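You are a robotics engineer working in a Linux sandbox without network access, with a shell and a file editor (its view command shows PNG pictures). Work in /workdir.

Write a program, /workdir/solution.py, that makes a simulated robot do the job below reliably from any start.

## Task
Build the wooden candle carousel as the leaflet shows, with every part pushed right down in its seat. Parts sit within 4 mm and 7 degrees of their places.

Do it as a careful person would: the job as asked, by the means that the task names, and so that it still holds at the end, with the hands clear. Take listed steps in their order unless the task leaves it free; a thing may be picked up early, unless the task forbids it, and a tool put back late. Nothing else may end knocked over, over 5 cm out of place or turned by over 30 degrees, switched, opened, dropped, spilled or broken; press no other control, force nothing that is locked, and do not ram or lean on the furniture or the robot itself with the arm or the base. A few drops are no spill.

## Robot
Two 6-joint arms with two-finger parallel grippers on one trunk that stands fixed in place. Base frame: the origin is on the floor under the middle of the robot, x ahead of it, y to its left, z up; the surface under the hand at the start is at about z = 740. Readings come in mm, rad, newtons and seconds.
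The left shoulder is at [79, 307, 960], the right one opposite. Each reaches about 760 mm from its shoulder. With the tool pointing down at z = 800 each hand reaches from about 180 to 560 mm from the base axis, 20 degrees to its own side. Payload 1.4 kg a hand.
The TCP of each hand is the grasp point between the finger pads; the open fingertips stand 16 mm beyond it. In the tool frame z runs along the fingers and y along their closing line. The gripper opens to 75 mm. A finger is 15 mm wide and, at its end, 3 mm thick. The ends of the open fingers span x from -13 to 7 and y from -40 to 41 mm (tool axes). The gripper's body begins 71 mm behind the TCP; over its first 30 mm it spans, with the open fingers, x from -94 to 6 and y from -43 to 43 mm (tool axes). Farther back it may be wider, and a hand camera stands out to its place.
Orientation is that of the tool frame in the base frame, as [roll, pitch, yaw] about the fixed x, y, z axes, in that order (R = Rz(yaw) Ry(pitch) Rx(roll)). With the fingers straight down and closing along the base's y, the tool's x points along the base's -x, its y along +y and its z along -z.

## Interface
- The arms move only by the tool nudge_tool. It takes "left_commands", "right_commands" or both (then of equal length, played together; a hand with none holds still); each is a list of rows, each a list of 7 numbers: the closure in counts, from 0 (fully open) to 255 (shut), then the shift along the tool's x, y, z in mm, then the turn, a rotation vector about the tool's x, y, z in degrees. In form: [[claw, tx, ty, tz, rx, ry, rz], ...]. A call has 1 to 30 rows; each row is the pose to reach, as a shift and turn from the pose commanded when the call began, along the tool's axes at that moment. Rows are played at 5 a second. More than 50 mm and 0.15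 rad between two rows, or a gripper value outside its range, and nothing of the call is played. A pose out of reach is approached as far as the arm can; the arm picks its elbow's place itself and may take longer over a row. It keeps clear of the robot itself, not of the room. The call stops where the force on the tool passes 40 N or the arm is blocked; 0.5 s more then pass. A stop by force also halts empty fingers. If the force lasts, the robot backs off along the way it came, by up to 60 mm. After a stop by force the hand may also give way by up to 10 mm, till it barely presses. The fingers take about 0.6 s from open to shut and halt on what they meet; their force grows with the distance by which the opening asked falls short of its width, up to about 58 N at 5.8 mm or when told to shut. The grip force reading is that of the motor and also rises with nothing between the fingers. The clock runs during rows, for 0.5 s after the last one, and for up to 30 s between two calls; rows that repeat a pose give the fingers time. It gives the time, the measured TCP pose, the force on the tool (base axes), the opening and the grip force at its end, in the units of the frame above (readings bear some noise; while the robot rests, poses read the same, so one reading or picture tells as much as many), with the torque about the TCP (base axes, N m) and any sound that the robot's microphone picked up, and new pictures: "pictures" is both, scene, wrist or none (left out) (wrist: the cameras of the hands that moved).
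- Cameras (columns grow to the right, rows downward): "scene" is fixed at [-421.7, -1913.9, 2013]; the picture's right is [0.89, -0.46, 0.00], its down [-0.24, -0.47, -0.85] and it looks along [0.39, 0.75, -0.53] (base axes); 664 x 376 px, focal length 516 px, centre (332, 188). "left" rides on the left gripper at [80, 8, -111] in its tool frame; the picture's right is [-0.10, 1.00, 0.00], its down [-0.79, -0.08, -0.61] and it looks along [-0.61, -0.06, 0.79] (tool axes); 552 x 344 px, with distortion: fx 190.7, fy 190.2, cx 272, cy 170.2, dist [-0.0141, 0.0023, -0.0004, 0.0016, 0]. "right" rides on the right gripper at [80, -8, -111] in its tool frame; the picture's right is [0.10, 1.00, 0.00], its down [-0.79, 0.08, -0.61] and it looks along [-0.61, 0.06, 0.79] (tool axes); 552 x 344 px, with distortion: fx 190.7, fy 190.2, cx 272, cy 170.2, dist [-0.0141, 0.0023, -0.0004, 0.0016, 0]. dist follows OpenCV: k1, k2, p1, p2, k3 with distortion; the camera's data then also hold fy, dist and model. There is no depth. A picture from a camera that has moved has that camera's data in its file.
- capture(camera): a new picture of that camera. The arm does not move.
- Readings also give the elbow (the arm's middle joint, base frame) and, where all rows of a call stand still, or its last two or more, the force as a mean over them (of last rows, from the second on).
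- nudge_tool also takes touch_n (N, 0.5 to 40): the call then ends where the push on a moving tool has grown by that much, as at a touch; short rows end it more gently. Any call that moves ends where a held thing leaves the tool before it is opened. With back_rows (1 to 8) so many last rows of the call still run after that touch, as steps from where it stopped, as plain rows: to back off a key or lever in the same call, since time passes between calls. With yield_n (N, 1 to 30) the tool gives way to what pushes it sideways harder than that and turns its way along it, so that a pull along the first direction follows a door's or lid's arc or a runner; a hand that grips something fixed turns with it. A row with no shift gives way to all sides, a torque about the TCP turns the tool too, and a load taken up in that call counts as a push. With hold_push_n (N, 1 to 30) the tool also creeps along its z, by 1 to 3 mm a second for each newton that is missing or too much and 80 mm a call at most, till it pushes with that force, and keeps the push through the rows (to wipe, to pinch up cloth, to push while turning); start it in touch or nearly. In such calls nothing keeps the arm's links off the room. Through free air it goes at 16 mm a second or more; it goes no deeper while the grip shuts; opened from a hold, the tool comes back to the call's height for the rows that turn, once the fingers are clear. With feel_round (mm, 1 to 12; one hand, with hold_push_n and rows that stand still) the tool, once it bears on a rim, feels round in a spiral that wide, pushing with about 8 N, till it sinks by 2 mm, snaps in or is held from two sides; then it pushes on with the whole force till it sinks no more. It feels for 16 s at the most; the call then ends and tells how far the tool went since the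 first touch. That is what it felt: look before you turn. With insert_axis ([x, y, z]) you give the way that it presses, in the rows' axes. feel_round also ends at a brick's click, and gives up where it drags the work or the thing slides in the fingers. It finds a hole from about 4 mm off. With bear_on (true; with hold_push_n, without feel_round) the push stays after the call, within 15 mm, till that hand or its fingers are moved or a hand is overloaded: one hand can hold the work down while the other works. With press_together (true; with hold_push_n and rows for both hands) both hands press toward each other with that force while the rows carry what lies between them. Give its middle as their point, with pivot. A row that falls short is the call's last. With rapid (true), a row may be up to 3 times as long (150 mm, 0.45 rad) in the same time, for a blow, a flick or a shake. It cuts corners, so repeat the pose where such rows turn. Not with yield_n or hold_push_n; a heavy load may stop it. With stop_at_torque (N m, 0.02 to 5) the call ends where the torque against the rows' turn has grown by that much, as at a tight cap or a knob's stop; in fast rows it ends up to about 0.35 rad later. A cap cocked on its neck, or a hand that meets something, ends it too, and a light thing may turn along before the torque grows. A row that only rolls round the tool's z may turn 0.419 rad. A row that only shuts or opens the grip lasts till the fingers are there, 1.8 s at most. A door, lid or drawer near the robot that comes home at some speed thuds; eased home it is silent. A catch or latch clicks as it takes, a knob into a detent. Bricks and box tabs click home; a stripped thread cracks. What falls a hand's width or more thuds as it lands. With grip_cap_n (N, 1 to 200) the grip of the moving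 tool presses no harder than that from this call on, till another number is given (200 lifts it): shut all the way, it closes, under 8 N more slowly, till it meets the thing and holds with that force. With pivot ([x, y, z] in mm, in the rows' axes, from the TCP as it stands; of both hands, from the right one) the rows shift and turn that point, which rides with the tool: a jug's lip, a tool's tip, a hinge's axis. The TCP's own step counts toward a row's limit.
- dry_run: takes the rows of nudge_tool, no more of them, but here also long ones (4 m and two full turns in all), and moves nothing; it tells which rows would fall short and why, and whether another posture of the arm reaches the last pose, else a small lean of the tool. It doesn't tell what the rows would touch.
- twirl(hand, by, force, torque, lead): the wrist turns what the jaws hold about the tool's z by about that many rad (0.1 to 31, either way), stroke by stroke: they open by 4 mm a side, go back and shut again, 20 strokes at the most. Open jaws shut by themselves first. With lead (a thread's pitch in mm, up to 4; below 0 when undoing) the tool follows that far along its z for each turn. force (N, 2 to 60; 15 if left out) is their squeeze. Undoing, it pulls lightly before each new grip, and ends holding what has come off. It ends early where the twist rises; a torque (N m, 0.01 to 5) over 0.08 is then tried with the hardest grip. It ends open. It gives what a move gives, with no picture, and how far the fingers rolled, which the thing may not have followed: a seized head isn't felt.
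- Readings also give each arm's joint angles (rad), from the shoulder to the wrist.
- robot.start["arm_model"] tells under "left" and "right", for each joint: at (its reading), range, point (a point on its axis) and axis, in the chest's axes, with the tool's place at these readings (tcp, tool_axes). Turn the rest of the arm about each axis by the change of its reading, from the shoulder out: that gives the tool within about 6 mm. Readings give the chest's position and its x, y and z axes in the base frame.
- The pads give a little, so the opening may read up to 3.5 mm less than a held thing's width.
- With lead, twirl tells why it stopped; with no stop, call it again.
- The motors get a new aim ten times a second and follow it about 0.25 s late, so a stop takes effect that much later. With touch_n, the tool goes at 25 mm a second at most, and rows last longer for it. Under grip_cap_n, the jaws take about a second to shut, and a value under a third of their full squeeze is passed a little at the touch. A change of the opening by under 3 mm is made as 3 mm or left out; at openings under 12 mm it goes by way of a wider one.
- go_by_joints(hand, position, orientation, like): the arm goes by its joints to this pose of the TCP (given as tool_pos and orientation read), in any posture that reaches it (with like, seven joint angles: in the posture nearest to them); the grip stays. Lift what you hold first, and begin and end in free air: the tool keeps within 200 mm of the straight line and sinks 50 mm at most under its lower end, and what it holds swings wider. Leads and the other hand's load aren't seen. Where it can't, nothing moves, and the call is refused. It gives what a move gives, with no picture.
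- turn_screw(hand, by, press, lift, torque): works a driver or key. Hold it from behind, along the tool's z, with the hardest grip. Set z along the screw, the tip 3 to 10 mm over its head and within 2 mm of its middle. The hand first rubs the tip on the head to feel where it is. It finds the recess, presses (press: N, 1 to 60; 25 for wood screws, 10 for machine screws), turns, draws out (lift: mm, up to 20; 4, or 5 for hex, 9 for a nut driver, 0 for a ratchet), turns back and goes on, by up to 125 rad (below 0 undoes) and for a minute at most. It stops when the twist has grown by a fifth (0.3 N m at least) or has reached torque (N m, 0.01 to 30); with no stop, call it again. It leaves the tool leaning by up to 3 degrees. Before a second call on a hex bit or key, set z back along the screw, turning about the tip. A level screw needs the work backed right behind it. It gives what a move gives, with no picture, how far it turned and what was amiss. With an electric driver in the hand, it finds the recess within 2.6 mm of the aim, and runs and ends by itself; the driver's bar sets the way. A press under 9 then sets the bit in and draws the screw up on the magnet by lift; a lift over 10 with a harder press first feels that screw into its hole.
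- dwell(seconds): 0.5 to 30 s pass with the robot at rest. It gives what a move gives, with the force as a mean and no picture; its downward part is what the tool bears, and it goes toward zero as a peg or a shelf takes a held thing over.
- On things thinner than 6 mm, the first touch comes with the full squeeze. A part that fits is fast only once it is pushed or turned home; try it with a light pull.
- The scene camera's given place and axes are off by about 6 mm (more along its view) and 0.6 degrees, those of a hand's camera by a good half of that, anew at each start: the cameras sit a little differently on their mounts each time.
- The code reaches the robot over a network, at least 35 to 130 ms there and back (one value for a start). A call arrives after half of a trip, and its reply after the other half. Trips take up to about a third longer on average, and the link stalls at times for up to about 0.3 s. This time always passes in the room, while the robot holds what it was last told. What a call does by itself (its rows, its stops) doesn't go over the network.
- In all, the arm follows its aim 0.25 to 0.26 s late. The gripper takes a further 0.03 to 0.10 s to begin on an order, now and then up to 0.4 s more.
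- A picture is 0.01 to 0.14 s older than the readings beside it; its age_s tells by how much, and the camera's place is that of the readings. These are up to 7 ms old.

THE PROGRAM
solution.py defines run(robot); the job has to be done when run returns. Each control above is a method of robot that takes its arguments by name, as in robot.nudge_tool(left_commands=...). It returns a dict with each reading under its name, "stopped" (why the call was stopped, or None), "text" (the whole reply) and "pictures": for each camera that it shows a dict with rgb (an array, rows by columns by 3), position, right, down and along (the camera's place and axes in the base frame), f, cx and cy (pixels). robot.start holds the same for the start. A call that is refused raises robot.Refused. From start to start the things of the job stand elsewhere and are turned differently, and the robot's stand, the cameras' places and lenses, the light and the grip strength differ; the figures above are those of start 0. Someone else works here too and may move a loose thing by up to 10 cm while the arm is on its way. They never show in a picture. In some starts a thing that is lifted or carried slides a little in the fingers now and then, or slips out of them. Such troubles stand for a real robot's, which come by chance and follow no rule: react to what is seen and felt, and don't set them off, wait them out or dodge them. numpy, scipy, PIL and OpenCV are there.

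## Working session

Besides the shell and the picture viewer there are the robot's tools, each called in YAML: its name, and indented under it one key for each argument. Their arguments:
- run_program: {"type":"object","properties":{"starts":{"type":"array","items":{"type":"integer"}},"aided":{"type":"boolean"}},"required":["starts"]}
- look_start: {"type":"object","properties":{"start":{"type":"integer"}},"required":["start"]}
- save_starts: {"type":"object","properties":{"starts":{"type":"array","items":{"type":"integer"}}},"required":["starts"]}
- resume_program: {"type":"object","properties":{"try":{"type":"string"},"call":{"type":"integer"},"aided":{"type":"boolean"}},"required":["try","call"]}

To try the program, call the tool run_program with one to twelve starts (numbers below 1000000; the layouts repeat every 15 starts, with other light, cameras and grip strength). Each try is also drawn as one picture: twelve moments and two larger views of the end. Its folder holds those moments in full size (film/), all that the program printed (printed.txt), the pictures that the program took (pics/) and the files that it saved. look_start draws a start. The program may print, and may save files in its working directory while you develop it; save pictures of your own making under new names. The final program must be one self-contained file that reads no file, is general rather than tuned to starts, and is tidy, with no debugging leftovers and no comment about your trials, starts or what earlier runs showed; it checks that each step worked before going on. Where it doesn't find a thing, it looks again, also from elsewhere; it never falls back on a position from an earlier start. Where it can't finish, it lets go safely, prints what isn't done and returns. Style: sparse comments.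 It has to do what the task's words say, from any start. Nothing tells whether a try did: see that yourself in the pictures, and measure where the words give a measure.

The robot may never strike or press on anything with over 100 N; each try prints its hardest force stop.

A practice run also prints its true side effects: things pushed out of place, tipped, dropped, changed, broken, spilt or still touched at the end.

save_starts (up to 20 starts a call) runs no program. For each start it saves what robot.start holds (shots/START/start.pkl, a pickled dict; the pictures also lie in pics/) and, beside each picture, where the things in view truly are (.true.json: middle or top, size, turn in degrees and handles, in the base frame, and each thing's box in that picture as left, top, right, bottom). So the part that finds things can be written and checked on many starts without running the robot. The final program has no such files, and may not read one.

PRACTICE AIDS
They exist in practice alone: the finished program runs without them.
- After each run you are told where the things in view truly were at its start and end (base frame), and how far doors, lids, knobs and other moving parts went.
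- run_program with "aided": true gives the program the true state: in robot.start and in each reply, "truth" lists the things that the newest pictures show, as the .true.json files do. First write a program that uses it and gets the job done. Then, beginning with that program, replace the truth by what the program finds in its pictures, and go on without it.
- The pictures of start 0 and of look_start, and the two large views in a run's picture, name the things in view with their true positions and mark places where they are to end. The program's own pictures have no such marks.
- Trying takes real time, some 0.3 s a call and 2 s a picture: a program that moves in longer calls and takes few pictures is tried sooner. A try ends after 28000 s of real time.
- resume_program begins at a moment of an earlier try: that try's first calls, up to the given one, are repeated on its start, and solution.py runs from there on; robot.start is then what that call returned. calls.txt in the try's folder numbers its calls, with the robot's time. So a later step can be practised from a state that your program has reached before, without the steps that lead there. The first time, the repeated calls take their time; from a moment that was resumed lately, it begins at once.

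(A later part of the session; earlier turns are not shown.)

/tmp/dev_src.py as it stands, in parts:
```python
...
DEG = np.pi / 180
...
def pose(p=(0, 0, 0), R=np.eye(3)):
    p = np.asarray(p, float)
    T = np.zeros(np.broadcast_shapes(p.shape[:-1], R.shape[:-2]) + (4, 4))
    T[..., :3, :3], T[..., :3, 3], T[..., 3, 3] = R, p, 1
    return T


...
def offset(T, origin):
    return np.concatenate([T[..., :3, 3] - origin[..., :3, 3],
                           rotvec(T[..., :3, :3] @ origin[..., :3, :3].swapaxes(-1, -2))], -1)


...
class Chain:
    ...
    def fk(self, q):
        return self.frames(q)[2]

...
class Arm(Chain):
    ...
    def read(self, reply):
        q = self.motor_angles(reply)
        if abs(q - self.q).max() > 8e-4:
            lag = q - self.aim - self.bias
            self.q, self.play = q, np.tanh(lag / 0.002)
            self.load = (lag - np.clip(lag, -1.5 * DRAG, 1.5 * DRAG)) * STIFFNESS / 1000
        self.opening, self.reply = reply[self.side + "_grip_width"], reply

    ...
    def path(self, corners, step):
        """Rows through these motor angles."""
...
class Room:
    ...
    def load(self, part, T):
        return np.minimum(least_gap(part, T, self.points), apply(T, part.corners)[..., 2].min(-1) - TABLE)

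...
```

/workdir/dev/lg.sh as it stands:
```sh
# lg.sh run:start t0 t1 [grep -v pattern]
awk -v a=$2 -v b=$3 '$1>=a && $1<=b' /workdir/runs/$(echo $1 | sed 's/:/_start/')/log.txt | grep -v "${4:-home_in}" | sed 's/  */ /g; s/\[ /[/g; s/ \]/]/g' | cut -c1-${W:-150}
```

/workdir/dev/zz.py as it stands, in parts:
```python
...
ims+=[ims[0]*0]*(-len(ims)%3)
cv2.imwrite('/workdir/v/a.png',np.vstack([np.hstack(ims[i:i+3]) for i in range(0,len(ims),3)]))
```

```bash
cd /workdir; F='home_in\|## ck\|homed\|sunk\| seen \|stops so far: ., the hardest at .. N.]\|touch\|slid\|lookout'; W=130 sh dev/lg.sh 034:7 1500 1800 "$F" | head -90
```

```text
1503.7 see#184 v307 boar 0.67 vane 0.56
1503.7 direct none
1503.7 spun none
1503.7 fetch right c5.4 w16 at [18. -12. 6.] tilt 24->33 from [506. -505. 745.] to [554. -28. 754.]
1503.7 grasp vane right c5.4 w16 at [18. -12. 6.] tilt 24->33 from [506. -505. 745.] to [554. -28. 754.]
1510.5 see#185 v308 boar 0.71 vane 0.54
1512.2 see#186 v309 boar 0.78 vane 0.60
1529.8 at grasp [-0.2 -0.8 0.7 -0.6 -0. -1.1]
1531.8 width 12.0 of 15.6
1533.4 see#187 v310 vane* 0.61
1533.4 in hand [-0.4 -0.9 0.8 0.3 15.8 -1.5] 12.0
1533.4 set down vane [554.1 -27.7 754.4] -3.9
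1539.5 see#188 v311 vane* 0.62
1547.8 see#189 v312 rack 0.73 vane 0.33
1547.8 look for vane [598.4 -27.9 741.2]
1547.8 found 0 0.71 [597.6 -30.5 750.4]
1547.8 see#190 v312 vane 0.71
1547.8 TROUBLE Trouble('a thing had to be looked for')
1550.5 direct none
1550.5 spun none
1550.5 fetch right c2.7 w15 at [7. -1. 8.] tilt 33->33 from [548. -347. 753.] to [576. -494. 754.]
1550.5 grasp vane right c2.7 w15 at [7. -1. 8.] tilt 33->33 from [548. -347. 753.] to [576. -494. 754.]
1560.0 see#191 v313 boar 0.72 vane 0.52
1561.8 see#192 v314 boar 0.62 vane 0.46
1561.8 look for vane [568.4 -384. 745.9]
1569.3 see#193 v315 vane 0.58
1569.3 TROUBLE Trouble('a thing had to be looked for')
1571.0 direct none
1571.0 spun none
1571.0 fetch right c8.4 w3 at [74. -8. 2.] tilt 41->57 from [556. -22. 744.] to [582. -321. 754.]
1571.0 grasp vane right c8.4 w3 at [74. -8. 2.] tilt 41->57 from [556. -22. 744.] to [582. -321. 754.]
1579.3 see#194 v316 vane 0.81
1580.9 see#195 v317 vane 0.76
1585.7 at grasp [0. -0. -0.5 0.4 -0. 0.3]
1587.7 width 2.0 of 3.0
1589.3 see#196 v318 vane* 0.72
1589.3 in hand [-1.1 -0.6 -0.4 0.1 0.4 0.1] 2.0
1589.3 set down vane [582. -321.2 754.4] -2.9
1595.0 see#197 v319 vane* 0.61 vane 0.66
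1603.3 see#198 v320 vane 0.40 vane 0.74
1603.3 direct none
1603.3 spun right c2.1 w9 at [5. 0. 13.] tilt 53->60 from [547. -347. 753.] to [349. -166. 927.]
1603.3 grasp hub left c3.3 w14 at [-3. 5. 42.] tilt 39->38 from [333. -183. 913.] to [333. -183. 913.]
1617.9 see#199 v321 cros 0.41 pill 0.59 hub 0.46 vane 0.44 vane 0.50 vane 0.49 vane 0.54
1619.9 see#200 v322 cros 0.63 pill 0.46 hub 0.39 vane 0.50 vane 0.41 vane 0.59 vane 0.67
1634.2 at grasp [1. 0.5 0.6 0.3 -0.3 0.4]
1636.9 width 16.0 of 13.8
1643.0 see#201 v323 hub 0.45 vane 0.72 vane 0.53 vane 0.56 vane 0.62
1643.0 spun -33 [1.1 -0.3 0.1 0.3 -0.2 -32.8]
1643.0 direct none
1643.0 spun right c2.3 w9 at [5. 0. 13.] tilt 53->60 from [547. -347. 753.] to [343. -161. 927.]
1643.0 grasp hub right c3.1 w14 at [-5. 0. 42.] tilt 33->33 from [334. -182. 913.] to [334. -182. 913.]
1656.6 see#202 v324 base 0.55 cros 0.63 pill 0.57 turn 0.66 hub 0.47 vane 0.61 vane 0.63 vane 0.32 vane 0.69
1658.8 turned turntable -4.58 0.39
1658.8 see#203 v325 base 0.58 cros 0.72 pill 0.56 pill 0.52 turn 0.57 hub 0.42 vane 0.69 vane 0.57 vane 0.28 vane 0.69 tree 0.62 t
1667.2 at grasp [0.1 -0.8 0.2 -1.1 0. 0.3]
1670.2 width 13.2 of 13.8
1672.0 REPLY ['stopped in row 5 (right hand): the held thing left the tool; the commanded pose is now the measured one']
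1672.0 TROUBLE Stopped('stopped in row 5 (right hand): the held thing left the tool; the commanded pose is now the measured one')
1675.3 direct none
1675.3 spun right c2.4 w9 at [5. 0. 13.] tilt 53->60 from [547. -347. 753.] to [353. -173. 927.]
1675.3 grasp hub right c3.3 w14 at [-2. -4. 42.] tilt 32->33 from [333. -181. 913.] to [333. -181. 913.]
1679.9 see#204 v326 base 0.69 hub 0.64 vane 0.80 vane 0.58 vane 0.62 vane 0.63 tree 0.77
1681.9 see#205 v327 base 0.75 cros 0.38 cand 0.64 hub 0.65 vane 0.84 vane 0.71 vane 0.54 vane 0.68 tree 0.65
1694.9 at grasp [1.7 1. 1.9 0.6 0.4 0.2]
1697.7 width 16.0 of 13.8
1700.2 REPLY ['stopped in row 7 (right hand): the held thing left the tool; the commanded pose is now the measured one']
1700.2 TROUBLE Stopped('stopped in row 7 (right hand): the held thing left the tool; the commanded pose is now the measured one')
1703.5 direct none
1703.5 spun right c2.4 w9 at [5. 0. 13.] tilt 53->60 from [547. -347. 753.] to [353. -173. 927.]
1703.5 grasp hub right c3.3 w14 at [-6. 0. 42.] tilt 38->38 from [334. -181. 914.] to [334. -181. 914.]
1707.8 see#206 v328 cros 0.54 pill 0.43 hub 0.40 vane 0.71 vane 0.66 vane 0.46 vane 0.69
1707.8 TROUBLE Trouble("the grasp doesn't suit")
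1710.0 direct none
1710.0 spun right c2.5 w9 at [5. 0. 13.] tilt 53->60 from [547. -347. 753.] to [349. -167. 927.]
1710.0 fetch right c2.2 w19 at [8. -2. 9.] tilt 18->17 from [547. -347. 753.] to [545. -392. 754.]
1710.0 grasp vane right c2.2 w19 at [8. -2. 9.] tilt 18->17 from [547. -347. 753.] to [545. -392. 754.]
1719.1 see#207 v329 boar 0.76 vane 0.60 vane 0.57
1721.0 see#208 v330 boar 0.74 vane 0.51 vane 0.60
1723.9 at grasp [-0.1 0.2 -0.1 -0.1 0. 0.1]
1725.9 width 9.2 of 18.6
1727.5 see#209 v331 vane* 0.34
1727.5 in hand [-2.7 0.5 1.3 -25.6 0.2 -18.5] 9.2
1727.5 set down vane [544.8 -392.5 754.5] -2.3
1727.5 TROUBLE Trouble('out of reach')
1729.9 see#210 v332 vane* 0.37
1729.9 seat vane [351.1 -167.2 927.9] 1.5
1735.8 see#211 v333 vane* 0.57 hub 0.66 vane 0.78 vane 0.63 vane 0.76
1744.2 see#212 v334,335 vane* 0.61 hub 0.51 vane 0.69 vane 0.60 vane 0.33 vane 0.69
1747.5 see#213 v336,337 vane* 0.67 hub 0.55 vane 0.75 vane 0.62 vane 0.43 vane 0.68
```

```bash
cd /workdir; cat > /tmp/m.py <<'E'
import sys,cv2,numpy as np,glob
# m.py run:n:x:y:half ... (tag h for lookout)
ims=[]
for a in sys.argv[2:]:
    r,s,n,*b=a.split(':'); t='h' if n[0]=='h' else 's'; n=int(n.strip('h'))
    im=cv2.imread(f'/workdir/runs/{r}_start{s}/{t}{n:04d}.jpg')
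    if b: x,y,h=map(int,b); im=im[max(y-h,0):y+h,max(x-h,0):x+h]
    else: im=im[:,208:896]
    im=cv2.resize(im,(450,450),interpolation=cv2.INTER_AREA if im.shape[0]>450 else cv2.INTER_CUBIC); cv2.putText(im,a,(3,16),0,.5,(0,255,255),1); ims.append(im)
c=int(sys.argv[1]); ims+=[ims[0]*0]*(-len(ims)%c)
cv2.imwrite('/workdir/v/a.png',np.vstack([np.hstack(ims[i:i+c]) for i in range(0,len(ims),c)]))
E
cp /tmp/m.py dev/mm.py; python3 dev/mm.py 4 034:7:186:552:380:200 034:7:187:552:380:200 034:7:189:552:380:200 034:7:190:552:380:200 034:4:207:552:380:200 034:4:211:552:380:200 034:4:214:552:380:200 034:4:218:552:380:200
```

```text
(no output)
```

View /workdir/v/a.png

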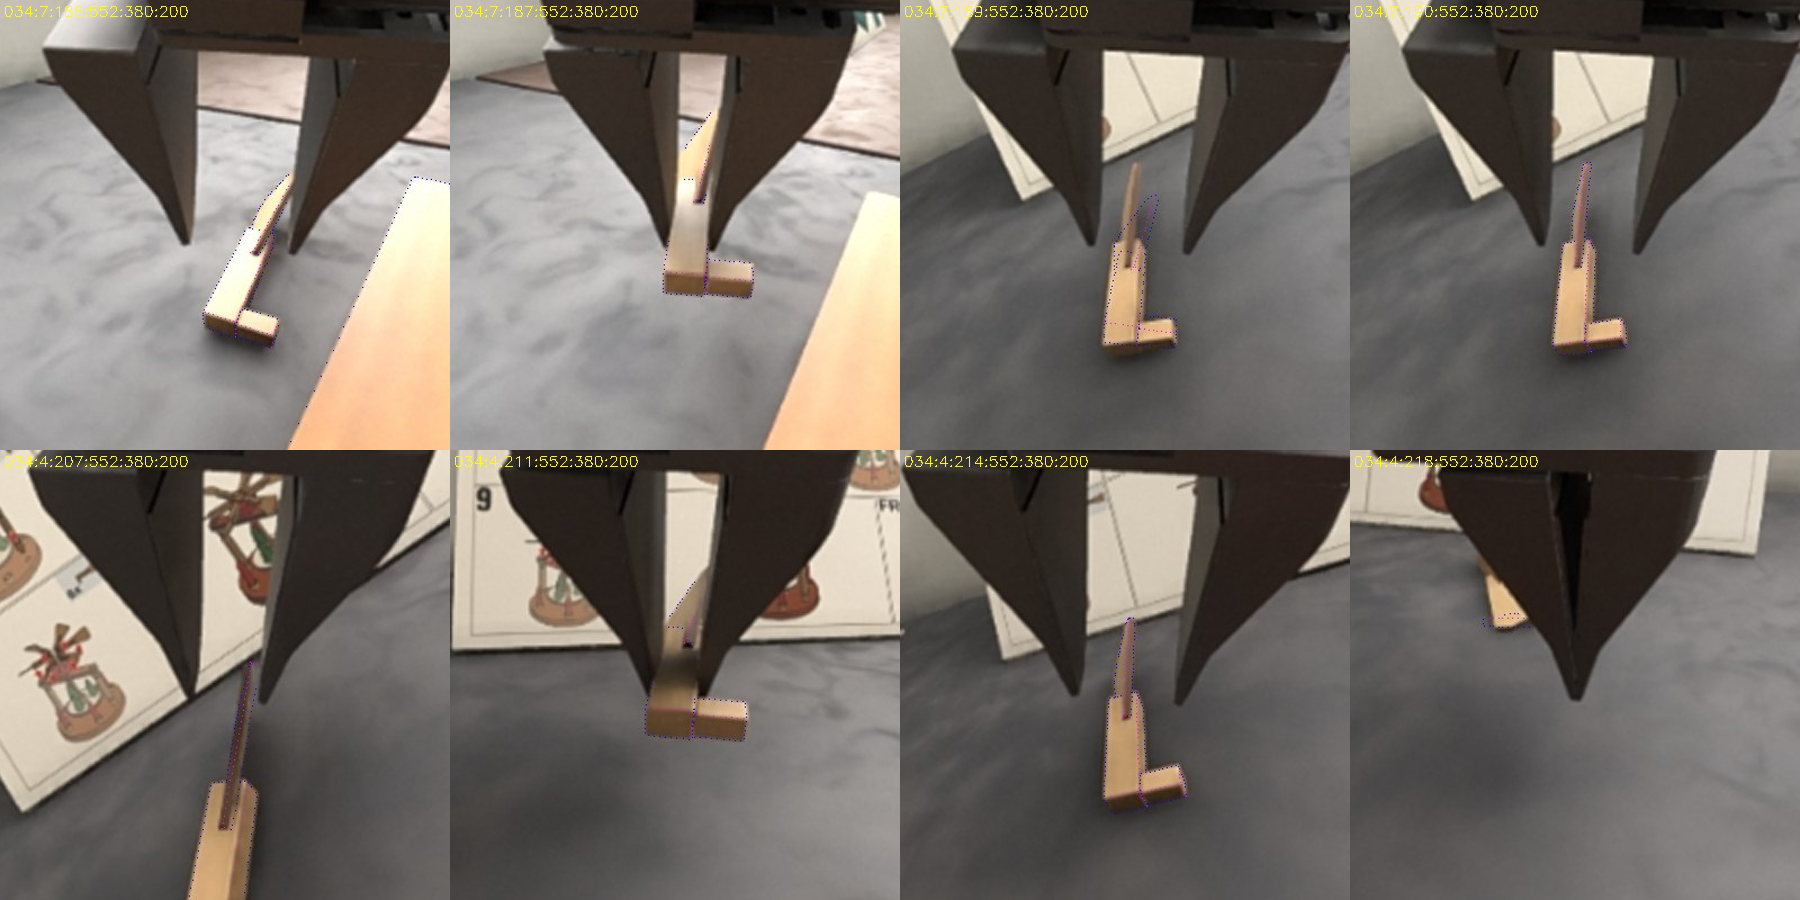

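```bash
cd /workdir; cat > /tmp/a.py <<'E'
import pickle,numpy as np
np.set_printoptions(suppress=True,linewidth=200,precision=1)
A=pickle.load(open('/tmp/lags.pkl','rb')); D=np.pi/180
for s,R in A.items():
  for n,r in enumerate(R):
    if r[4]<37*D: print(s,n,int(r[0]),r[1],r[2:8]/D,'lag',(r[2:8]-r[8:14])/D,'tq',r[21:24])
E
python3 /tmp/a.py | head -70; F='home_in\|## ck\|homed\|sunk\| seen \|stops so far: ., the hardest at .. N.]\|touch\|slid\|lookout'; W=130 sh dev/lg.sh 034:6 440 640 "$F" | head -50
```

```text
0 6 0 172.0 [61.1 43.2 36.2 73.  91.9 -0.4] lag [-0.4 -0.7  0.6 -0.6  0.5  0.5] tq [11.5  5.6  0.8]
0 61 0 457.2 [  73.8   37.6   31.9   86.7   88.1 -104.5] lag [-0.3  0.1 -1.   0.6  0.4  0.4] tq [10.4  5.2  0.8]
0 62 0 459.2 [  73.7   37.6   32.3   86.4   88.2 -104.4] lag [-0.1 -0.   0.5 -0.4  0.1  0.1] tq [10.4  5.2  0.8]
0 63 0 461.1 [  73.6   37.5   32.4   86.3   88.2 -104.4] lag [-0.1 -0.1  0.1 -0.1 -0.  -0. ] tq [10.4  5.2  0.8]
1 166 1 974.4 [  5.5  69.8  31.9  76.1  59.9 -86.2] lag [ 0.3 -1.2  1.  -0.9  0.3  0.6] tq [13.5  5.5  0.1]
3 170 1 1044.9 [  -1.2   68.6   32.5   75.1   94.2 -112.1] lag [-0.2 -0.2 -0.1 -0.   0.3  0.2] tq [13.5  5.5  0.2]
3 171 1 1049.3 [   2.8   69.4   36.1   66.5  108.3 -109.5] lag [-0.1 -1.   0.   0.2 -0.3 -0.3] tq [13.7  5.7  0.3]
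3 173 1 1075.2 [   0.    76.3   34.    61.7  110.  -112.7] lag [ 0.   1.   1.5 -1.2  0.1  0. ] tq [13.9  5.6  0.3]
4 228 0 1264.3 [60.5 39.2 33.9 68.6 90.   7. ] lag [-0.2  0.4  2.2 -1.2 -0.8 -0.5] tq [11.   5.6  1.1]
5 6 0 165.4 [59.6 43.4 34.  78.1 87.3 -3.7] lag [-0.  -1.   0.9 -0.8  0.9  0.6] tq [11.4  5.5  0.7]
5 269 0 1668.0 [ 53.2  56.7  31.2  64.6  70.1 -31.2] lag [-0.1 -0.4  0.2 -0.4  0.8  0.8] tq [13.1  5.9  0.8]
5 270 0 1670.2 [ 53.1  56.7  31.2  64.6  70.1 -31.2] lag [-0.   0.   0.   0.1  0.   0. ] tq [13.1  5.9  0.8]
5 299 0 1841.2 [ 52.1  67.4  35.8  49.6  59.7 -33.6] lag [-0.1  1.2 -0.3  0.3 -0.1 -0.4] tq [14.   6.1  0.8]
6 6 0 176.4 [29.2 54.1 30.8 83.8 89.1 -2.1] lag [ 0.   0.9 -0.4  1.5 -0.3 -0.2] tq [12.3  5.4  0.3]
6 12 0 201.2 [28.8 53.5 32.6 83.3 89.9 -2.3] lag [-0.4  0.1  1.8  0.8  0.6  0.3] tq [12.3  5.4  0.3]
7 330 1 1831.3 [-4.6 58.6 36.4 73.4 93.5 28.6] lag [-0.3  0.4  0.5 -0.7 -0.5 -0.3] tq [12.9  5.6  0.4]
8 114 0 654.4 [ 41.6  69.5  33.8  70.   50.2 -63.2] lag [ 0.  -0.1 -0.4  0.   0.1 -0.1] tq [13.6  5.6  0.2]
8 172 1 949.0 [-1.4 74.7 31.2 70.4 76.  97.3] lag [ 0.2 -0.3 -0.8  0.5  0.4 -0.4] tq [13.8  5.5  0.2]
8 173 1 950.2 [-1.1 74.5 32.1 69.1 76.  98. ] lag [-0.1  0.9 -0.5  0.3 -0.  -0.2] tq [13.8  5.5  0.2]
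8 174 1 974.5 [-0.6 80.6 28.1 68.4 74.8 99. ] lag [-0.  -0.3  0.5 -0.1 -0.   0. ] tq [13.9  5.5  0.2]
 443.1 pressed [1.3 0.3 -0.5] [0.4 -0.6 -0.1] Fz 7.2 w 22.9
 444.3 see#40 v78,79 base 0.51 turn* 0.62 spin 0.74
 444.3 eased [0.9 -0.6 1.1] [1.4 1.3 -0.2] Fz -0.7 w 22.9
 449.0 see#41 v80,81 base 0.57 spin 0.78 turn 0.64
 449.0 released [0.9 -0.5 0.9] [1.2 0.6 -0.4] Fz -6.2 w 40.9
 449.0 direct left c0.5 w21 at [-4. 2. 32.] tilt 52->51 from [364. -33. 740.] to [465. 51. 785.]
 449.0 grasp tree left c0.5 w21 at [-4. 2. 32.] tilt 52->51 from [364. -33. 740.] to [465. 51. 785.]
 462.4 see#42 v82 base 0.64 vane 0.55 tree 0.85 spin 0.86
 463.9 see#43 v83 base 0.68 pill 0.39 vane 0.65 tree 0.82 spin 0.67
 471.3 at grasp [0.5 -0.8 1.3 -0. -0.6 0.6]
 473.8 width 22.3 of 21.2
 475.4 see#44 v84 tree* 0.64
 475.4 in hand [1.5 -0.5 0.9 -0.7 -0.8 1.3] 22.3
 475.4 seat tree [464.7 51.7 785.] 0.0
 478.0 see#45 v85 base 0.59 tree* 0.73 spin 0.75 turn 0.64
 486.1 see#46 v86,87 base 0.60 tree* 0.67 spin 0.77 turn 0.66
 490.3 see#47 v88,89 base 0.58 tree* 0.64 spin 0.76 turn 0.64
 497.6 see#48 v90,91 base 0.57 tree* 0.63 spin 0.77 turn 0.62
 497.6 entered? [0.2 0.1 -7.8] [1.3 1.6 -1.3] Fz -0.6 w 22.3
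 500.1 pressed [-1. 0.9 -1.5] [0.5 0.4 -0.4] Fz 10.9 w 22.3
 501.3 see#49 v92,93 base 0.57 tree* 0.58 spin 0.76 turn 0.66
 501.3 eased [0.5 0.2 -0.1] [1.4 0.9 -0.8] Fz -0.9 w 22.3
 506.0 see#50 v94,95 base 0.58 spin 0.76 turn 0.70 tree 0.73
 506.0 released [0.2 -0. 0.3] [0.7 0.3 -1.] Fz -4.6 w 40.3
 506.0 direct right c0.9 w21 at [-4. -1. 32.] tilt 53->52 from [426. 176. 740.] to [492. 1. 785.]
 506.0 grasp tree right c0.9 w21 at [-4. -1. 32.] tilt 53->52 from [426. 176. 740.] to [492. 1. 785.]
 523.2 see#51 v96 rack 0.76 base 0.51 tree 0.56 spin 0.78 cand 0.70
 525.2 see#52 v97 rack 0.66 base 0.59 tree 0.57 spin 0.82 cand 0.50
 537.6 at grasp [0. 0.6 0.2 -0. -0.1 -0.1]
 540.0 width 22.9 of 21.2
 541.6 see#53 v98 tree* 0.53
 541.6 in hand [-0.3 -0.2 -0.2 -0.3 1.7 -0.1] 22.9
 541.6 seat tree [492.5 1.4 785.3] 0.2
 547.4 see#54 v99 base 0.70 tree* 0.65 spin 0.71 turn 0.75 tree 0.74
 554.2 see#55 v100,101 base 0.60 tree* 0.66 spin 0.83 turn 0.78 tree 0.79
 565.6 see#56 v102,103 base 0.62 tree* 0.66 spin 0.83 turn 0.77 tree 0.78
 570.5 see#57 v104,105 base 0.60 tree* 0.69 spin 0.83 turn 0.75 tree 0.78
 580.6 turned turntable -3.44 0.52
 580.6 see#58 v106,107 base 0.62 tree* 0.57 spin 0.80 turn 0.75 tree 0.68
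 580.6 entered? [-0.6 0.2 -7.4] [-4.1 1.4 3.8] Fz 0.8 w 22.9
 583.0 pressed [-0.2 -0.2 -2.] [0.4 1. -0.2] Fz 5.2 w 22.9
 584.2 see#59 v108,109 base 0.61 tree* 0.59 spin 0.79 turn 0.74 tree 0.75
 584.2 eased [0.4 -0.1 -0.] [-0.8 0.1 -0.6] Fz 1.0 w 22.9
 588.8 see#60 v110,111 base 0.63 spin 0.74 turn 0.76 tree 0.78 tree 0.72
 588.8 released [0.4 0.1 0.4] [-0.3 -0.1 -0.8] Fz -1.0 w 40.7
 588.8 direct left c3.1 w15 at [-5. 5. 50.] tilt 53->51 from [627. 421. 740.] to [524. 49. 786.]
 588.8 grasp tree left c3.1 w15 at [-5. 5. 50.] tilt 53->51 from [627. 421. 740.] to [524. 49. 786.]
 602.5 see#61 v112 rack 0.73 tree 0.83 pill 0.54 cand 0.80
 604.2 see#62 v113 rack 0.60 tree 0.86 pill 0.53 cand 0.71
 615.5 at grasp [-0.4 0. -0.5 -0.8 -1.2 -0.5]
```

```bash
cd /workdir; cat src/05_shape.py | head -130; grep -n "RESTS\|resting\|def leeway\|EASE\|SEATED" src/62_find.py
```

```text
# ---------------------------------------------------------------- shapes

WOOD, RED, GREEN, WHITE, BLACK = range(5)
FAR = 30.0


def ring(radius, spacing):
    a = np.linspace(0, 2 * np.pi, max(int(2 * np.pi * radius / spacing), 8), endpoint=False)
    return np.c_[np.cos(a), np.sin(a), 0 * a]


def between(a, b, spacing):
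    n = int(norm(np.subtract(b, a)) / spacing) + 1
    return np.add(a, np.outer((np.arange(n) + 0.5) / n, np.subtract(b, a)))


def table_of(*columns):
    n = max(len(c) for c in columns if np.ndim(c) == 2)
    return np.hstack([np.broadcast_to(c, (n, np.shape(c)[-1] if np.ndim(c) else 1)) for c in columns])


class Round:
    """A convex turned solid, given by its (radius, height) pairs from below.

    Rows of edges: place, direction, the two faces' normals, colour, is it a hole's rim.
    Rows of flanks: place on the axis, radius, normal (outward, upward), colour.
    """

    def __init__(self, profile, colour=WOOD, at=(0, 0)):
        outline = np.array([(0, profile[0][1]), *profile, (0, profile[-1][1])], float)
        normals = unit(np.diff(outline, axis=0)[:, ::-1] * [1, -1])
        at, widest = np.array([*at, 0.0]), outline[:, 0].max()
        spacing, around = 1.5 + widest / 30, ring(1, 2 * np.arccos(widest / (widest + 0.2)))
        self.planes, self.edges, self.flanks, self.surface = [], [], [], []
        for k, (a, b) in enumerate(itertools.pairwise(outline)):
            n, before = normals[k], normals[k - 1]
            sides = (around if abs(n[0]) > 1e-6 else around[:1]) * n[0] + UP * n[1]
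            self.planes.append(table_of(sides, -(sides @ at + n @ a)[:, None]))
            self.surface += [at + ring(r, 3) * r + UP * z for r, z in between(a, b, 3)]
            if k:
                out = ring(a[0], spacing)
                self.edges.append(table_of(at + out * a[0] + UP * a[1], np.cross(UP, out),
                                           out * before[0] + UP * before[1], out * n[0] + UP * n[1], colour, 0))
            if abs(n[0]) > 1e-6:
                r, z = between(a, b, spacing).T
                self.flanks.append(table_of(at + np.outer(z, UP), r[:, None], n, colour))
        self.corners = np.concatenate([at + around * r + UP * z for r, z in profile])


class Block:
    """The convex hull of some corners."""

    def __init__(self, corners, colour=WOOD):
        self.corners = np.array(corners, float)
        hull = ConvexHull(self.corners)
        self.planes, self.edges, self.flanks, self.surface = [np.unique(hull.equations.round(4), axis=0)], [], [], []
        for f, (corner, normal) in enumerate(zip(self.corners[hull.simplices], hull.equations[:, :3])):
            for k, g in enumerate(hull.neighbors[f]):
                a, b, other = corner[k - 1], corner[k - 2], hull.equations[g, :3]
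                if g > f and normal @ other < 0.999:
                    self.edges.append(table_of(between(a, b, 1.5 + norm(b - a) / 80), unit(b - a), normal, other, colour, 0))
                    self.surface.append(between(a, b, 3))
            self.surface += [between(corner[0] + t * (corner[1] - corner[0]), corner[0] + t * (corner[2] - corner[0]), 4)
                             for t in between([0], [1], 4 / norm(corner - corner[0]).max())[:, 0]]


def box(x, y, z, colour=WOOD):
    return Block(list(itertools.product(x, y, z)), colour)


def round_hole(centre, radius, colour=WOOD):
    out = ring(radius, 1.2)
    return table_of(centre + out * radius, np.cross(UP, out), UP, -out, colour, 1)


def square_hole(seat, width, colour=WOOD):
    sides = [(seat @ turn(UP, k * np.pi / 2))[:3, :3].T for k in range(4)]
    return np.concatenate([table_of(seat[:3, 3] + between(x - y, x + y, 2.4 / width) * width / 2, y, UP, -x, colour, 1)
                           for x, y, _ in sides])


def thinned(P, spacing):
    cells = np.floor(P / spacing).astype(np.int64) @ [1, 1 << 20, 1 << 40]
    return P[np.unique(cells, return_index=True)[1]]


class Shape:
    """A union of convex solids, with the rims of its holes."""

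    def __init__(self, solids, holes=()):
        self.solids = [np.concatenate(s.planes).astype(np.float32) for s in solids]
        self.hulls = [s.corners for s in solids]
        self.corners = np.concatenate(self.hulls)
        self.middle = (self.corners.min(0) + self.corners.max(0)) / 2
        self.radius = norm(self.corners - self.middle).max()
        self.flanks = np.concatenate([np.zeros((0, 7))] + [f for s in solids for f in s.flanks])
        edges = np.concatenate([e for s in solids for e in s.edges] + list(holes))
        self.edges = edges[self.distance(edges[:, :3]) > -0.4]
        surface = np.concatenate([p for s in solids for p in s.surface] + [self.corners])
        self.surface = thinned(surface[self.distance(surface) > -0.4], 2.5)

    def distance(self, P):
        """How far P lies outside, at the least."""
        flat = np.ascontiguousarray(P.reshape(-1, 3).T, np.float32)
        return np.min([(s[:, :3] @ flat + s[:, 3:]).max(0) for s in self.solids], 0).reshape(P.shape[:-1])

    def field(self):
        cell = max(1.0, self.radius / 50)
        low = self.corners.min(0) - FAR
        axes = [np.arange(a, b + cell, cell) for a, b in zip(low, self.corners.max(0) + FAR)]
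        slices = [self.distance(np.stack(np.meshgrid(x, *axes[1:], indexing="ij"), -1)[0]) for x in axes[0]]
        return low.astype(np.float32), cell, np.minimum(slices, FAR).astype(np.float16)

    def gap(self, P):
        """The same from a table, and no farther than FAR."""
        low, cell, values = self.field
        k = ((P - low) * np.float32(1 / cell) + np.float32(0.5)).astype(np.int32)
        return values.ravel()[np.ravel_multi_index(np.moveaxis(k, -1, 0), values.shape, mode="clip")]

    def hides(self, eye, P, margin=-0.4):
        """Whether the shape, grown by margin, lies between the eye and P."""
        hidden = np.zeros(len(P), bool)
        d = P - eye
        t = np.clip(d @ (self.middle - eye) / (d * d).sum(1), 0, 1)
        near = np.nonzero(norm(eye + d * t[:, None] - self.middle) < self.radius + margin + 1)[0]
        d = np.ascontiguousarray(d[near].T, np.float32)
        for s in self.solids if len(near) else ():
7:SEATED = np.array([1.2, 1.2, 0.8, 0.015, 0.015, 0.03])
8:EASE = {TREE: 1.3}  # dark on dark shows fewer edges
15:        return [resting(part, up, above) for up, above in ways]
18:        return [resting(part, up, above) for up in ups for above in (4, 20)]
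21:        return [resting(part, up) for up in [UP] * (part is not SPINDLE) + lying]
23:    return [resting(part, up, above) for up in others for above in (0, 20)]
27:def leeway(part):
143:    return place, agreement(seen)[0] * EASE.get(part, 1)
183:            tried += [examine(part, at @ seat, relief.views, others, SEATED, False) for shape, at in known if shape is store
```

```bash
cd /workdir; ls runs/034_start6/pics | head -5; ls runs/034_start6/pics | wc -l; cat runs/034_start6/pics/$(ls runs/034_start6/pics | grep json | sed -n 35p); echo; sh dev/lg.sh 034:6 140 215 | head -30; sed -n 1,32p src/62_find.py
```

```text
000_left.json
000_left.png
000_right.json
000_right.png
000_scene.json
284
{"position": [372.2, 329.5, 1078.6], "right": [0.1483, 0.9888, 0.0161], "down": [0.5809, -0.1002, 0.8078], "along": [0.8004, -0.1106, -0.5893], "f": 190.7, "cx": 272.0, "cy": 170.2, "fy": 190.2, "dist": [-0.0141, 0.0023, -0.0004, 0.0016, 0], "model": "radial", "age_s": 0.091}
 144.5 see#3 v31 base 0.59
 144.5 ## ck 1 cpu 59 real 392 rss 214 347
 144.5 direct left c2.0 w8 at [-0. -1. 130.] tilt 24->22 from [542. 296. 743.] to [492. 36. 743.]
 144.5 grasp spindle left c2.0 w8 at [-0. -1. 130.] tilt 24->22 from [542. 296. 743.] to [492. 36. 743.]
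 150.8 see#4 v32 rack 0.84 turn 0.75 spin 0.63 pill 0.59 pill 0.61
 152.8 see#5 v33 rack 0.84 turn 0.80 spin 0.76 pill 0.57 pill 0.67 cand 0.77 cand 0.71 cand 0.73
 168.4 at grasp [0.4 0.2 -0.2 -0.1 -0.3 -0.4]
 170.7 width 6.7 of 7.8
 172.3 see#6 v34 spin* 0.75
 172.3 in hand [-0.3 1.1 -0.5 -1.1 0.2 -1.] 6.7
 172.3 seat spindle [492.5 34.7 743.1] 0.0
 176.4 see#7 v35 base 0.34 spin* 0.70
 178.7 lookout 7546 50 c3.9 hid 0.0 d232 el28 az105
 184.4 see#8 v36,37 base 0.07 spin* 0.73
 184.4 TROUBLE Trouble("the thing or its holder isn't where it should be")
 184.4 ## ck 2 cpu 65 real 443 rss 207 347
 187.4 see#9 v38 spin* 0.78
 187.4 seat spindle [444.4 66.7 735.7] 0.0
 194.6 see#10 v39 base 0.16 spin* 0.71
 194.6 look for base [437.9 87.5 747.7]
 194.6 found 0 0.71 [492.9 36.2 757.6]
 194.6 see#11 v39 base 0.71
 194.6 TROUBLE Trouble('a thing had to be looked for')
 194.6 ## ck 3 cpu 68 real 460 rss 183 347
 199.0 see#12 v40 spin* 0.72
 199.0 seat spindle [493. 36.1 744.1] 0.0
 201.2 see#13 v41 base 0.15 spin* 0.73
 203.3 lookout 7396 50 c3.5 hid 0.0 d234 el34 az88
 208.7 see#14 v42,43 base 0.64 spin* 0.74
 213.2 homed [1.8 0.2 5.6] [0. -0.5 -0.2] Fz 1.4 w 6.7

# ---------------------------------------------------------------- finding things

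CELL = 2.0
LEVELS = np.array([1, 7, 13, 19, 25, 31, 38, 46, 56])
WORKPLACE = (180, -860), (860, 860)
SEATED = np.array([1.2, 1.2, 0.8, 0.015, 0.015, 0.03])
EASE = {TREE: 1.3}  # dark on dark shows fewer edges


def stances(part, usual):
    """How a part may lie: as it usually does, or as it may after a fall."""
    if part is VANE and usual:
        ways = (ON_BLADE, 0), (ON_BLADE, 8), (ON_SIDE, 0), (ON_SIDE, 10), (UP, 0), (UP, 10), (ON_BLADE * [0, 1, 1], 0)
        return [resting(part, up, above) for up, above in ways]
    if part is VANE:
        ups = [(0.15, 0.99, 0), (0, 0.72, -0.69), (0, 0.27, -0.96), (0.2, -0.3, 0.9), (-0.1, -0.85, 0.5), ON_BLADE, ON_SIDE]
        return [resting(part, up, above) for up in ups for above in (4, 20)]
    lying = [LYING[part]] if part in LYING else []
    if usual:
        return [resting(part, up) for up in [UP] * (part is not SPINDLE) + lying]
    others = {CROSSBAR: [UP, EY], HUB: [UP, (1, 0, -1.6)], TURNTABLE: [UP, (1, 0, -2)]}.get(part, lying)
    return [resting(part, up, above) for up in others for above in (0, 20)]


@functools.cache
def leeway(part):
    return np.array([4, 4, 4, 0.22, 0.13, 0.07] if part is VANE else [3.5, 3.5, 0.5, 0.004, 0.004, 3.5 / part.radius])


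def warps(view, low, size, levels):
    """For each level, the pixels that show the cells of a map, and how well."""
```

```bash
cd /workdir; cat > /tmp/a.py <<'E'
exec(open('/workdir/dev/ck.py').read())
import glob,json
for s in (6,):
  js=sorted(glob.glob('/workdir/runs/034_start%d/pics/*.json'%s)); js=[f for f in js if 'true' not in f and '000_' not in f]
  for n in range(30,46):
    j=load('/workdir/runs/034_start%d/v%04d.pkl'%(s,n)); a=j.a; c=json.load(open(js[n-1]))
    T=pose(c['position'],Rotation.from_matrix(np.array([c['right'],c['down'],c['along']]).T).as_matrix())
    print(n,os.path.basename(js[n-1]),a.q/DEG,'aim',(a.aim-a.q)/DEG,offset(a.fk(a.q)@a.mount0,T)*[1,1,1,57,57,57],c['age_s'])
E
OMP_NUM_THREADS=1 python3 /tmp/a.py; python3 dev/mm.py 3 034:6:7 034:6:8 034:6:h8 034:6:10 034:6:13 034:6:14
```

```text
30 078_left.json [ 30.5  51.2  71.7  38.  104.7  27.1] aim [-0.2  1.1  0.2 -0.8 -0.4 -0.5] [ 0.   0.7  0.3  0.  -0.1 -0. ] 0.088
31 098_left.json [ 33.2  43.1  87.3  31.3 106.1  29.5] aim [ 0.3 -1.2  0.6  0.7  0.5  0.6] [ 0.   0.8  0.2  0.  -0.1 -0.1] 0.096
32 102_left.json [-2.4 28.8 64.4 70.7 87.9 -5.3] aim [-0.1 -0.6 -1.2  1.1 -0.6 -0.4] [ 0.   1.   0.   0.  -0.1 -0.1] 0.091
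33 104_left.json [-2.1 34.2 77.3 52.4 87.9 -5.2] aim [ 0.2  1.   0.4 -0.5 -0.1  0.5] [-0.1  1.3  0.2 -0.  -0.1 -0.1] 0.075
34 123_left.json [-2.  37.9 72.3 54.  87.5 -5.5] aim [ 0.1 -0.7 -1.2  1.  -0.  -0.4] [-0.3  0.9  0.2 -0.  -0.1 -0.1] 0.097
35 126_left.json [29.2 54.1 30.8 83.8 89.1 -2.1] aim [-0.  -0.9  0.4 -1.5  0.3  0.2] [ 0.5  0.3  0.1 -0.1 -0.2 -0. ] 0.098
36 129_right.json [ 35.7  20.1 121.6  -0.8  96.   41.7] aim [-0.3  0.9  0.5 -1.1 -0.   0.1] [ 1.6 -0.6  0.1  0.1 -0.1 -0.1] 0.088
37 130_left.json [ 27.3  28.9  81.9  52.2  83.3 -13.5] aim [-0.5  1.1 -0.8  1.  -0.6 -0.7] [ 0.3  0.7  0.5  0.  -0.1 -0.1] 0.083
38 134_left.json [ 27.4  28.8  81.9  52.1  83.3 -13.5] aim [-0.   0.   0.   0.1  0.   0. ] [ 0.6  0.6  0.5  0.1 -0.  -0. ] 0.095
39 137_left.json [27.7 26.7 65.5 73.  90.4  5.5] aim [ 0.5 -1.4 -0.1  0.5  0.6  0.5] [ 0.2  0.7  0.3 -0.  -0.1 -0.1] 0.091
40 141_left.json [27.6 26.8 65.4 73.  90.4  5.5] aim [ 0.1 -0.1  0.1 -0.  -0.  -0. ] [ 0.5  1.   0.1 -0.  -0.1  0. ] 0.079
41 143_left.json [28.8 53.5 32.6 83.3 89.9 -2.3] aim [ 0.4 -0.1 -1.8 -0.8 -0.6 -0.3] [ 0.5  0.5 -2.1  0.1  0.  -0. ] 0.1
42 147_right.json [ 10.6  35.  111.   -2.3  55.9  58.5] aim [ 0.5  0.9  0.4 -0.7 -0.4  0.8] [ 1.8 -0.9 -0.4  0.  -0.1 -0.1] 0.092
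43 148_left.json [ 29.7  52.1  40.7  73.4  84.9 -16.4] aim [ 0.2  1.1 -0.2 -0.6 -0.5 -0.3] [ 0.2  0.6  0.3  0.  -0.1 -0.1] 0.077
44 152_right.json [ 10.6  35.  111.1  -2.3  55.8  58.5] aim [ 0.5  0.9  0.3 -0.7 -0.3  0.8] [ 1.7 -1.1 -0.3  0.1 -0.1 -0.1] 0.1
45 153_left.json [33.9 44.1 60.3 58.7 99.2 -1.2] aim [-0.1  0.9 -0.5  0.1  0.4  0.1] [ 0.3  0.6  0.5 -0.  -0.1 -0.1] 0.085
```

View /workdir/v/a.png

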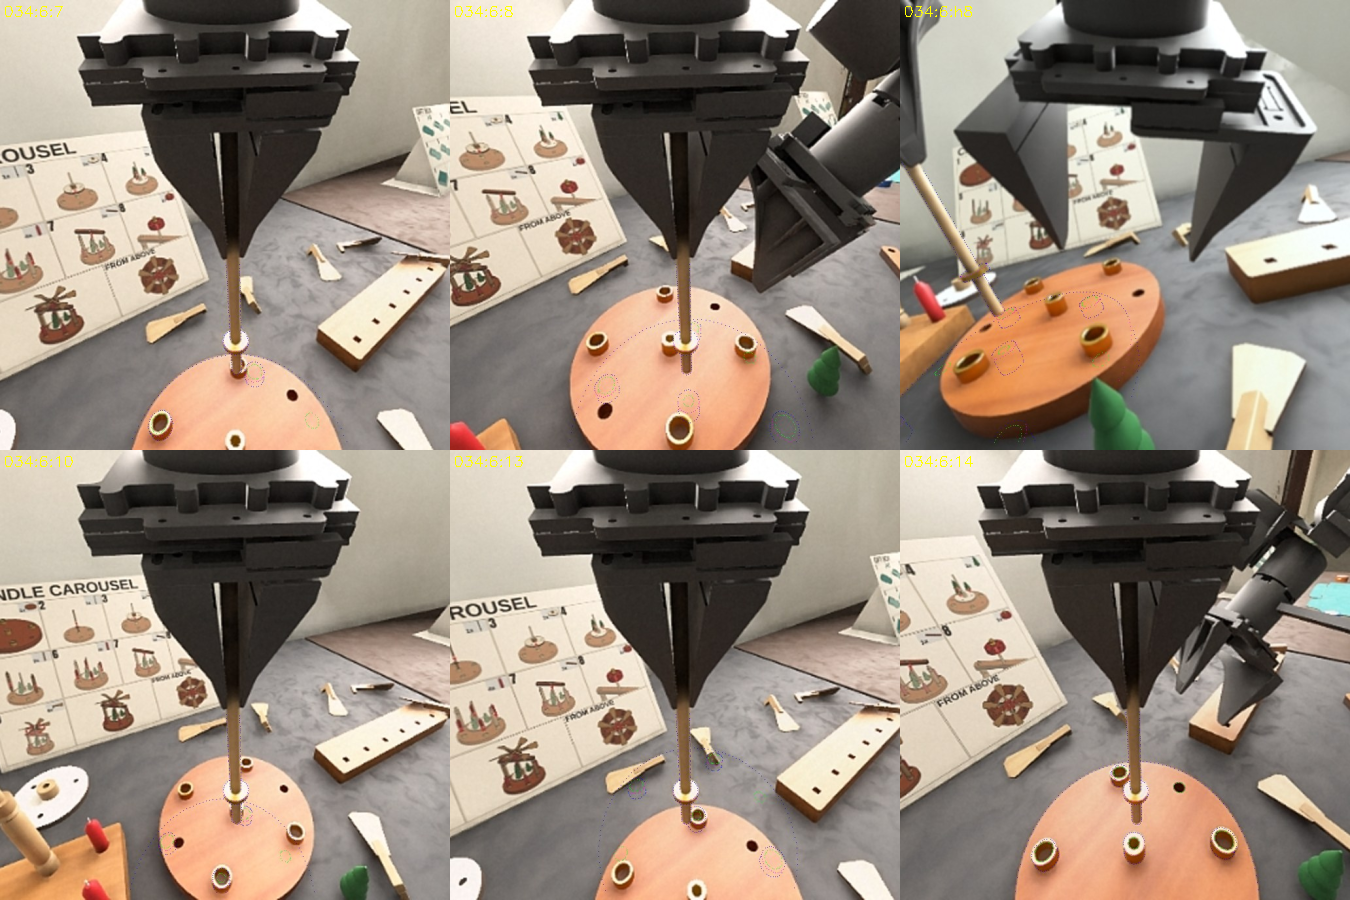

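```bash
cd /workdir; cat dev/build.py; grep -n " 14[34]\.[0-9] s\| 172\.[0-9] s" runs/034_start6/calls.txt; cat runs/034_start6/printed.txt | head; grep -n "thud" runs/034_start0/log.txt | head -3; sh dev/lg.sh 034:0 370 400 zzz; awk '$2>380 && $2<398' runs/034_start0/calls.txt
```

```text
# build.py final | dev [resume-state.pkl]
import sys,glob,re
def source(dev):
    out=[]
    for f in sorted(glob.glob('/workdir/src/*.py')):
        for l in open(f).read().split('\n'):
            if l.lstrip().startswith('#D '):
                if dev: out.append(l.replace('#D ','',1))
            else: out.append(l)
        out.append('')
    return re.sub(r'\n{4,}','\n\n\n','\n'.join(out)).rstrip('\n')+'\n'
if __name__=='__main__':
    dev=sys.argv[1]!='final'; s=source(dev)
    if dev: s+='\n\nRESUME=%r\n'%(sys.argv[2] if len(sys.argv)>2 else None)+open('/workdir/dev/trace.py').read()
    compile(s,'solution.py','exec'); open('/workdir/solution.py','w').write(s); print(len(s.split('\n')),'lines')
79:79 144.5 s nudge_tool
80:80 144.6 s capture
101:101 172.3 s nudge_tool
102:102 172.4 s capture
stopped by file
112: 391.9 REPLY ['heard: thud']
 371.5 see#32 v75 rack 0.70 tree 0.80 tree 0.78 pill 0.46
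 376.4 home_in 3 [0. 0. 0. 0.2 -0.1 0.] 1.01
 380.8 home_in 3 [0. -0. 0. 0.4 0.5 0.] -1.0
 380.8 at grasp [0. -0.4 -0.6 -0.4 -0. 0.1]
 383.2 width 17.6 of 15.4
 384.9 see#33 v76 tree* 0.78
 384.9 in hand [-0.2 0.3 -0.8 -0.2 -0.9 -0.3] 17.6
 384.9 seat tree [291.1 -149.1 784.9] 0.0
 391.9 REPLY ['heard: thud']
 391.9 see#34 v77 base 0.53 tree* 0.18 spin 0.47 turn 0.54 tree 0.79
 396.2 lookout 3892 37 c3.8 hid 0.0 d244 el32 az91
253 380.8 s nudge_tool
254 383.2 s nudge_tool
255 384.9 s nudge_tool
256 385.0 s capture
257 390.3 s nudge_tool
258 391.9 s nudge_tool
259 392.0 s capture
260 396.2 s nudge_tool
```

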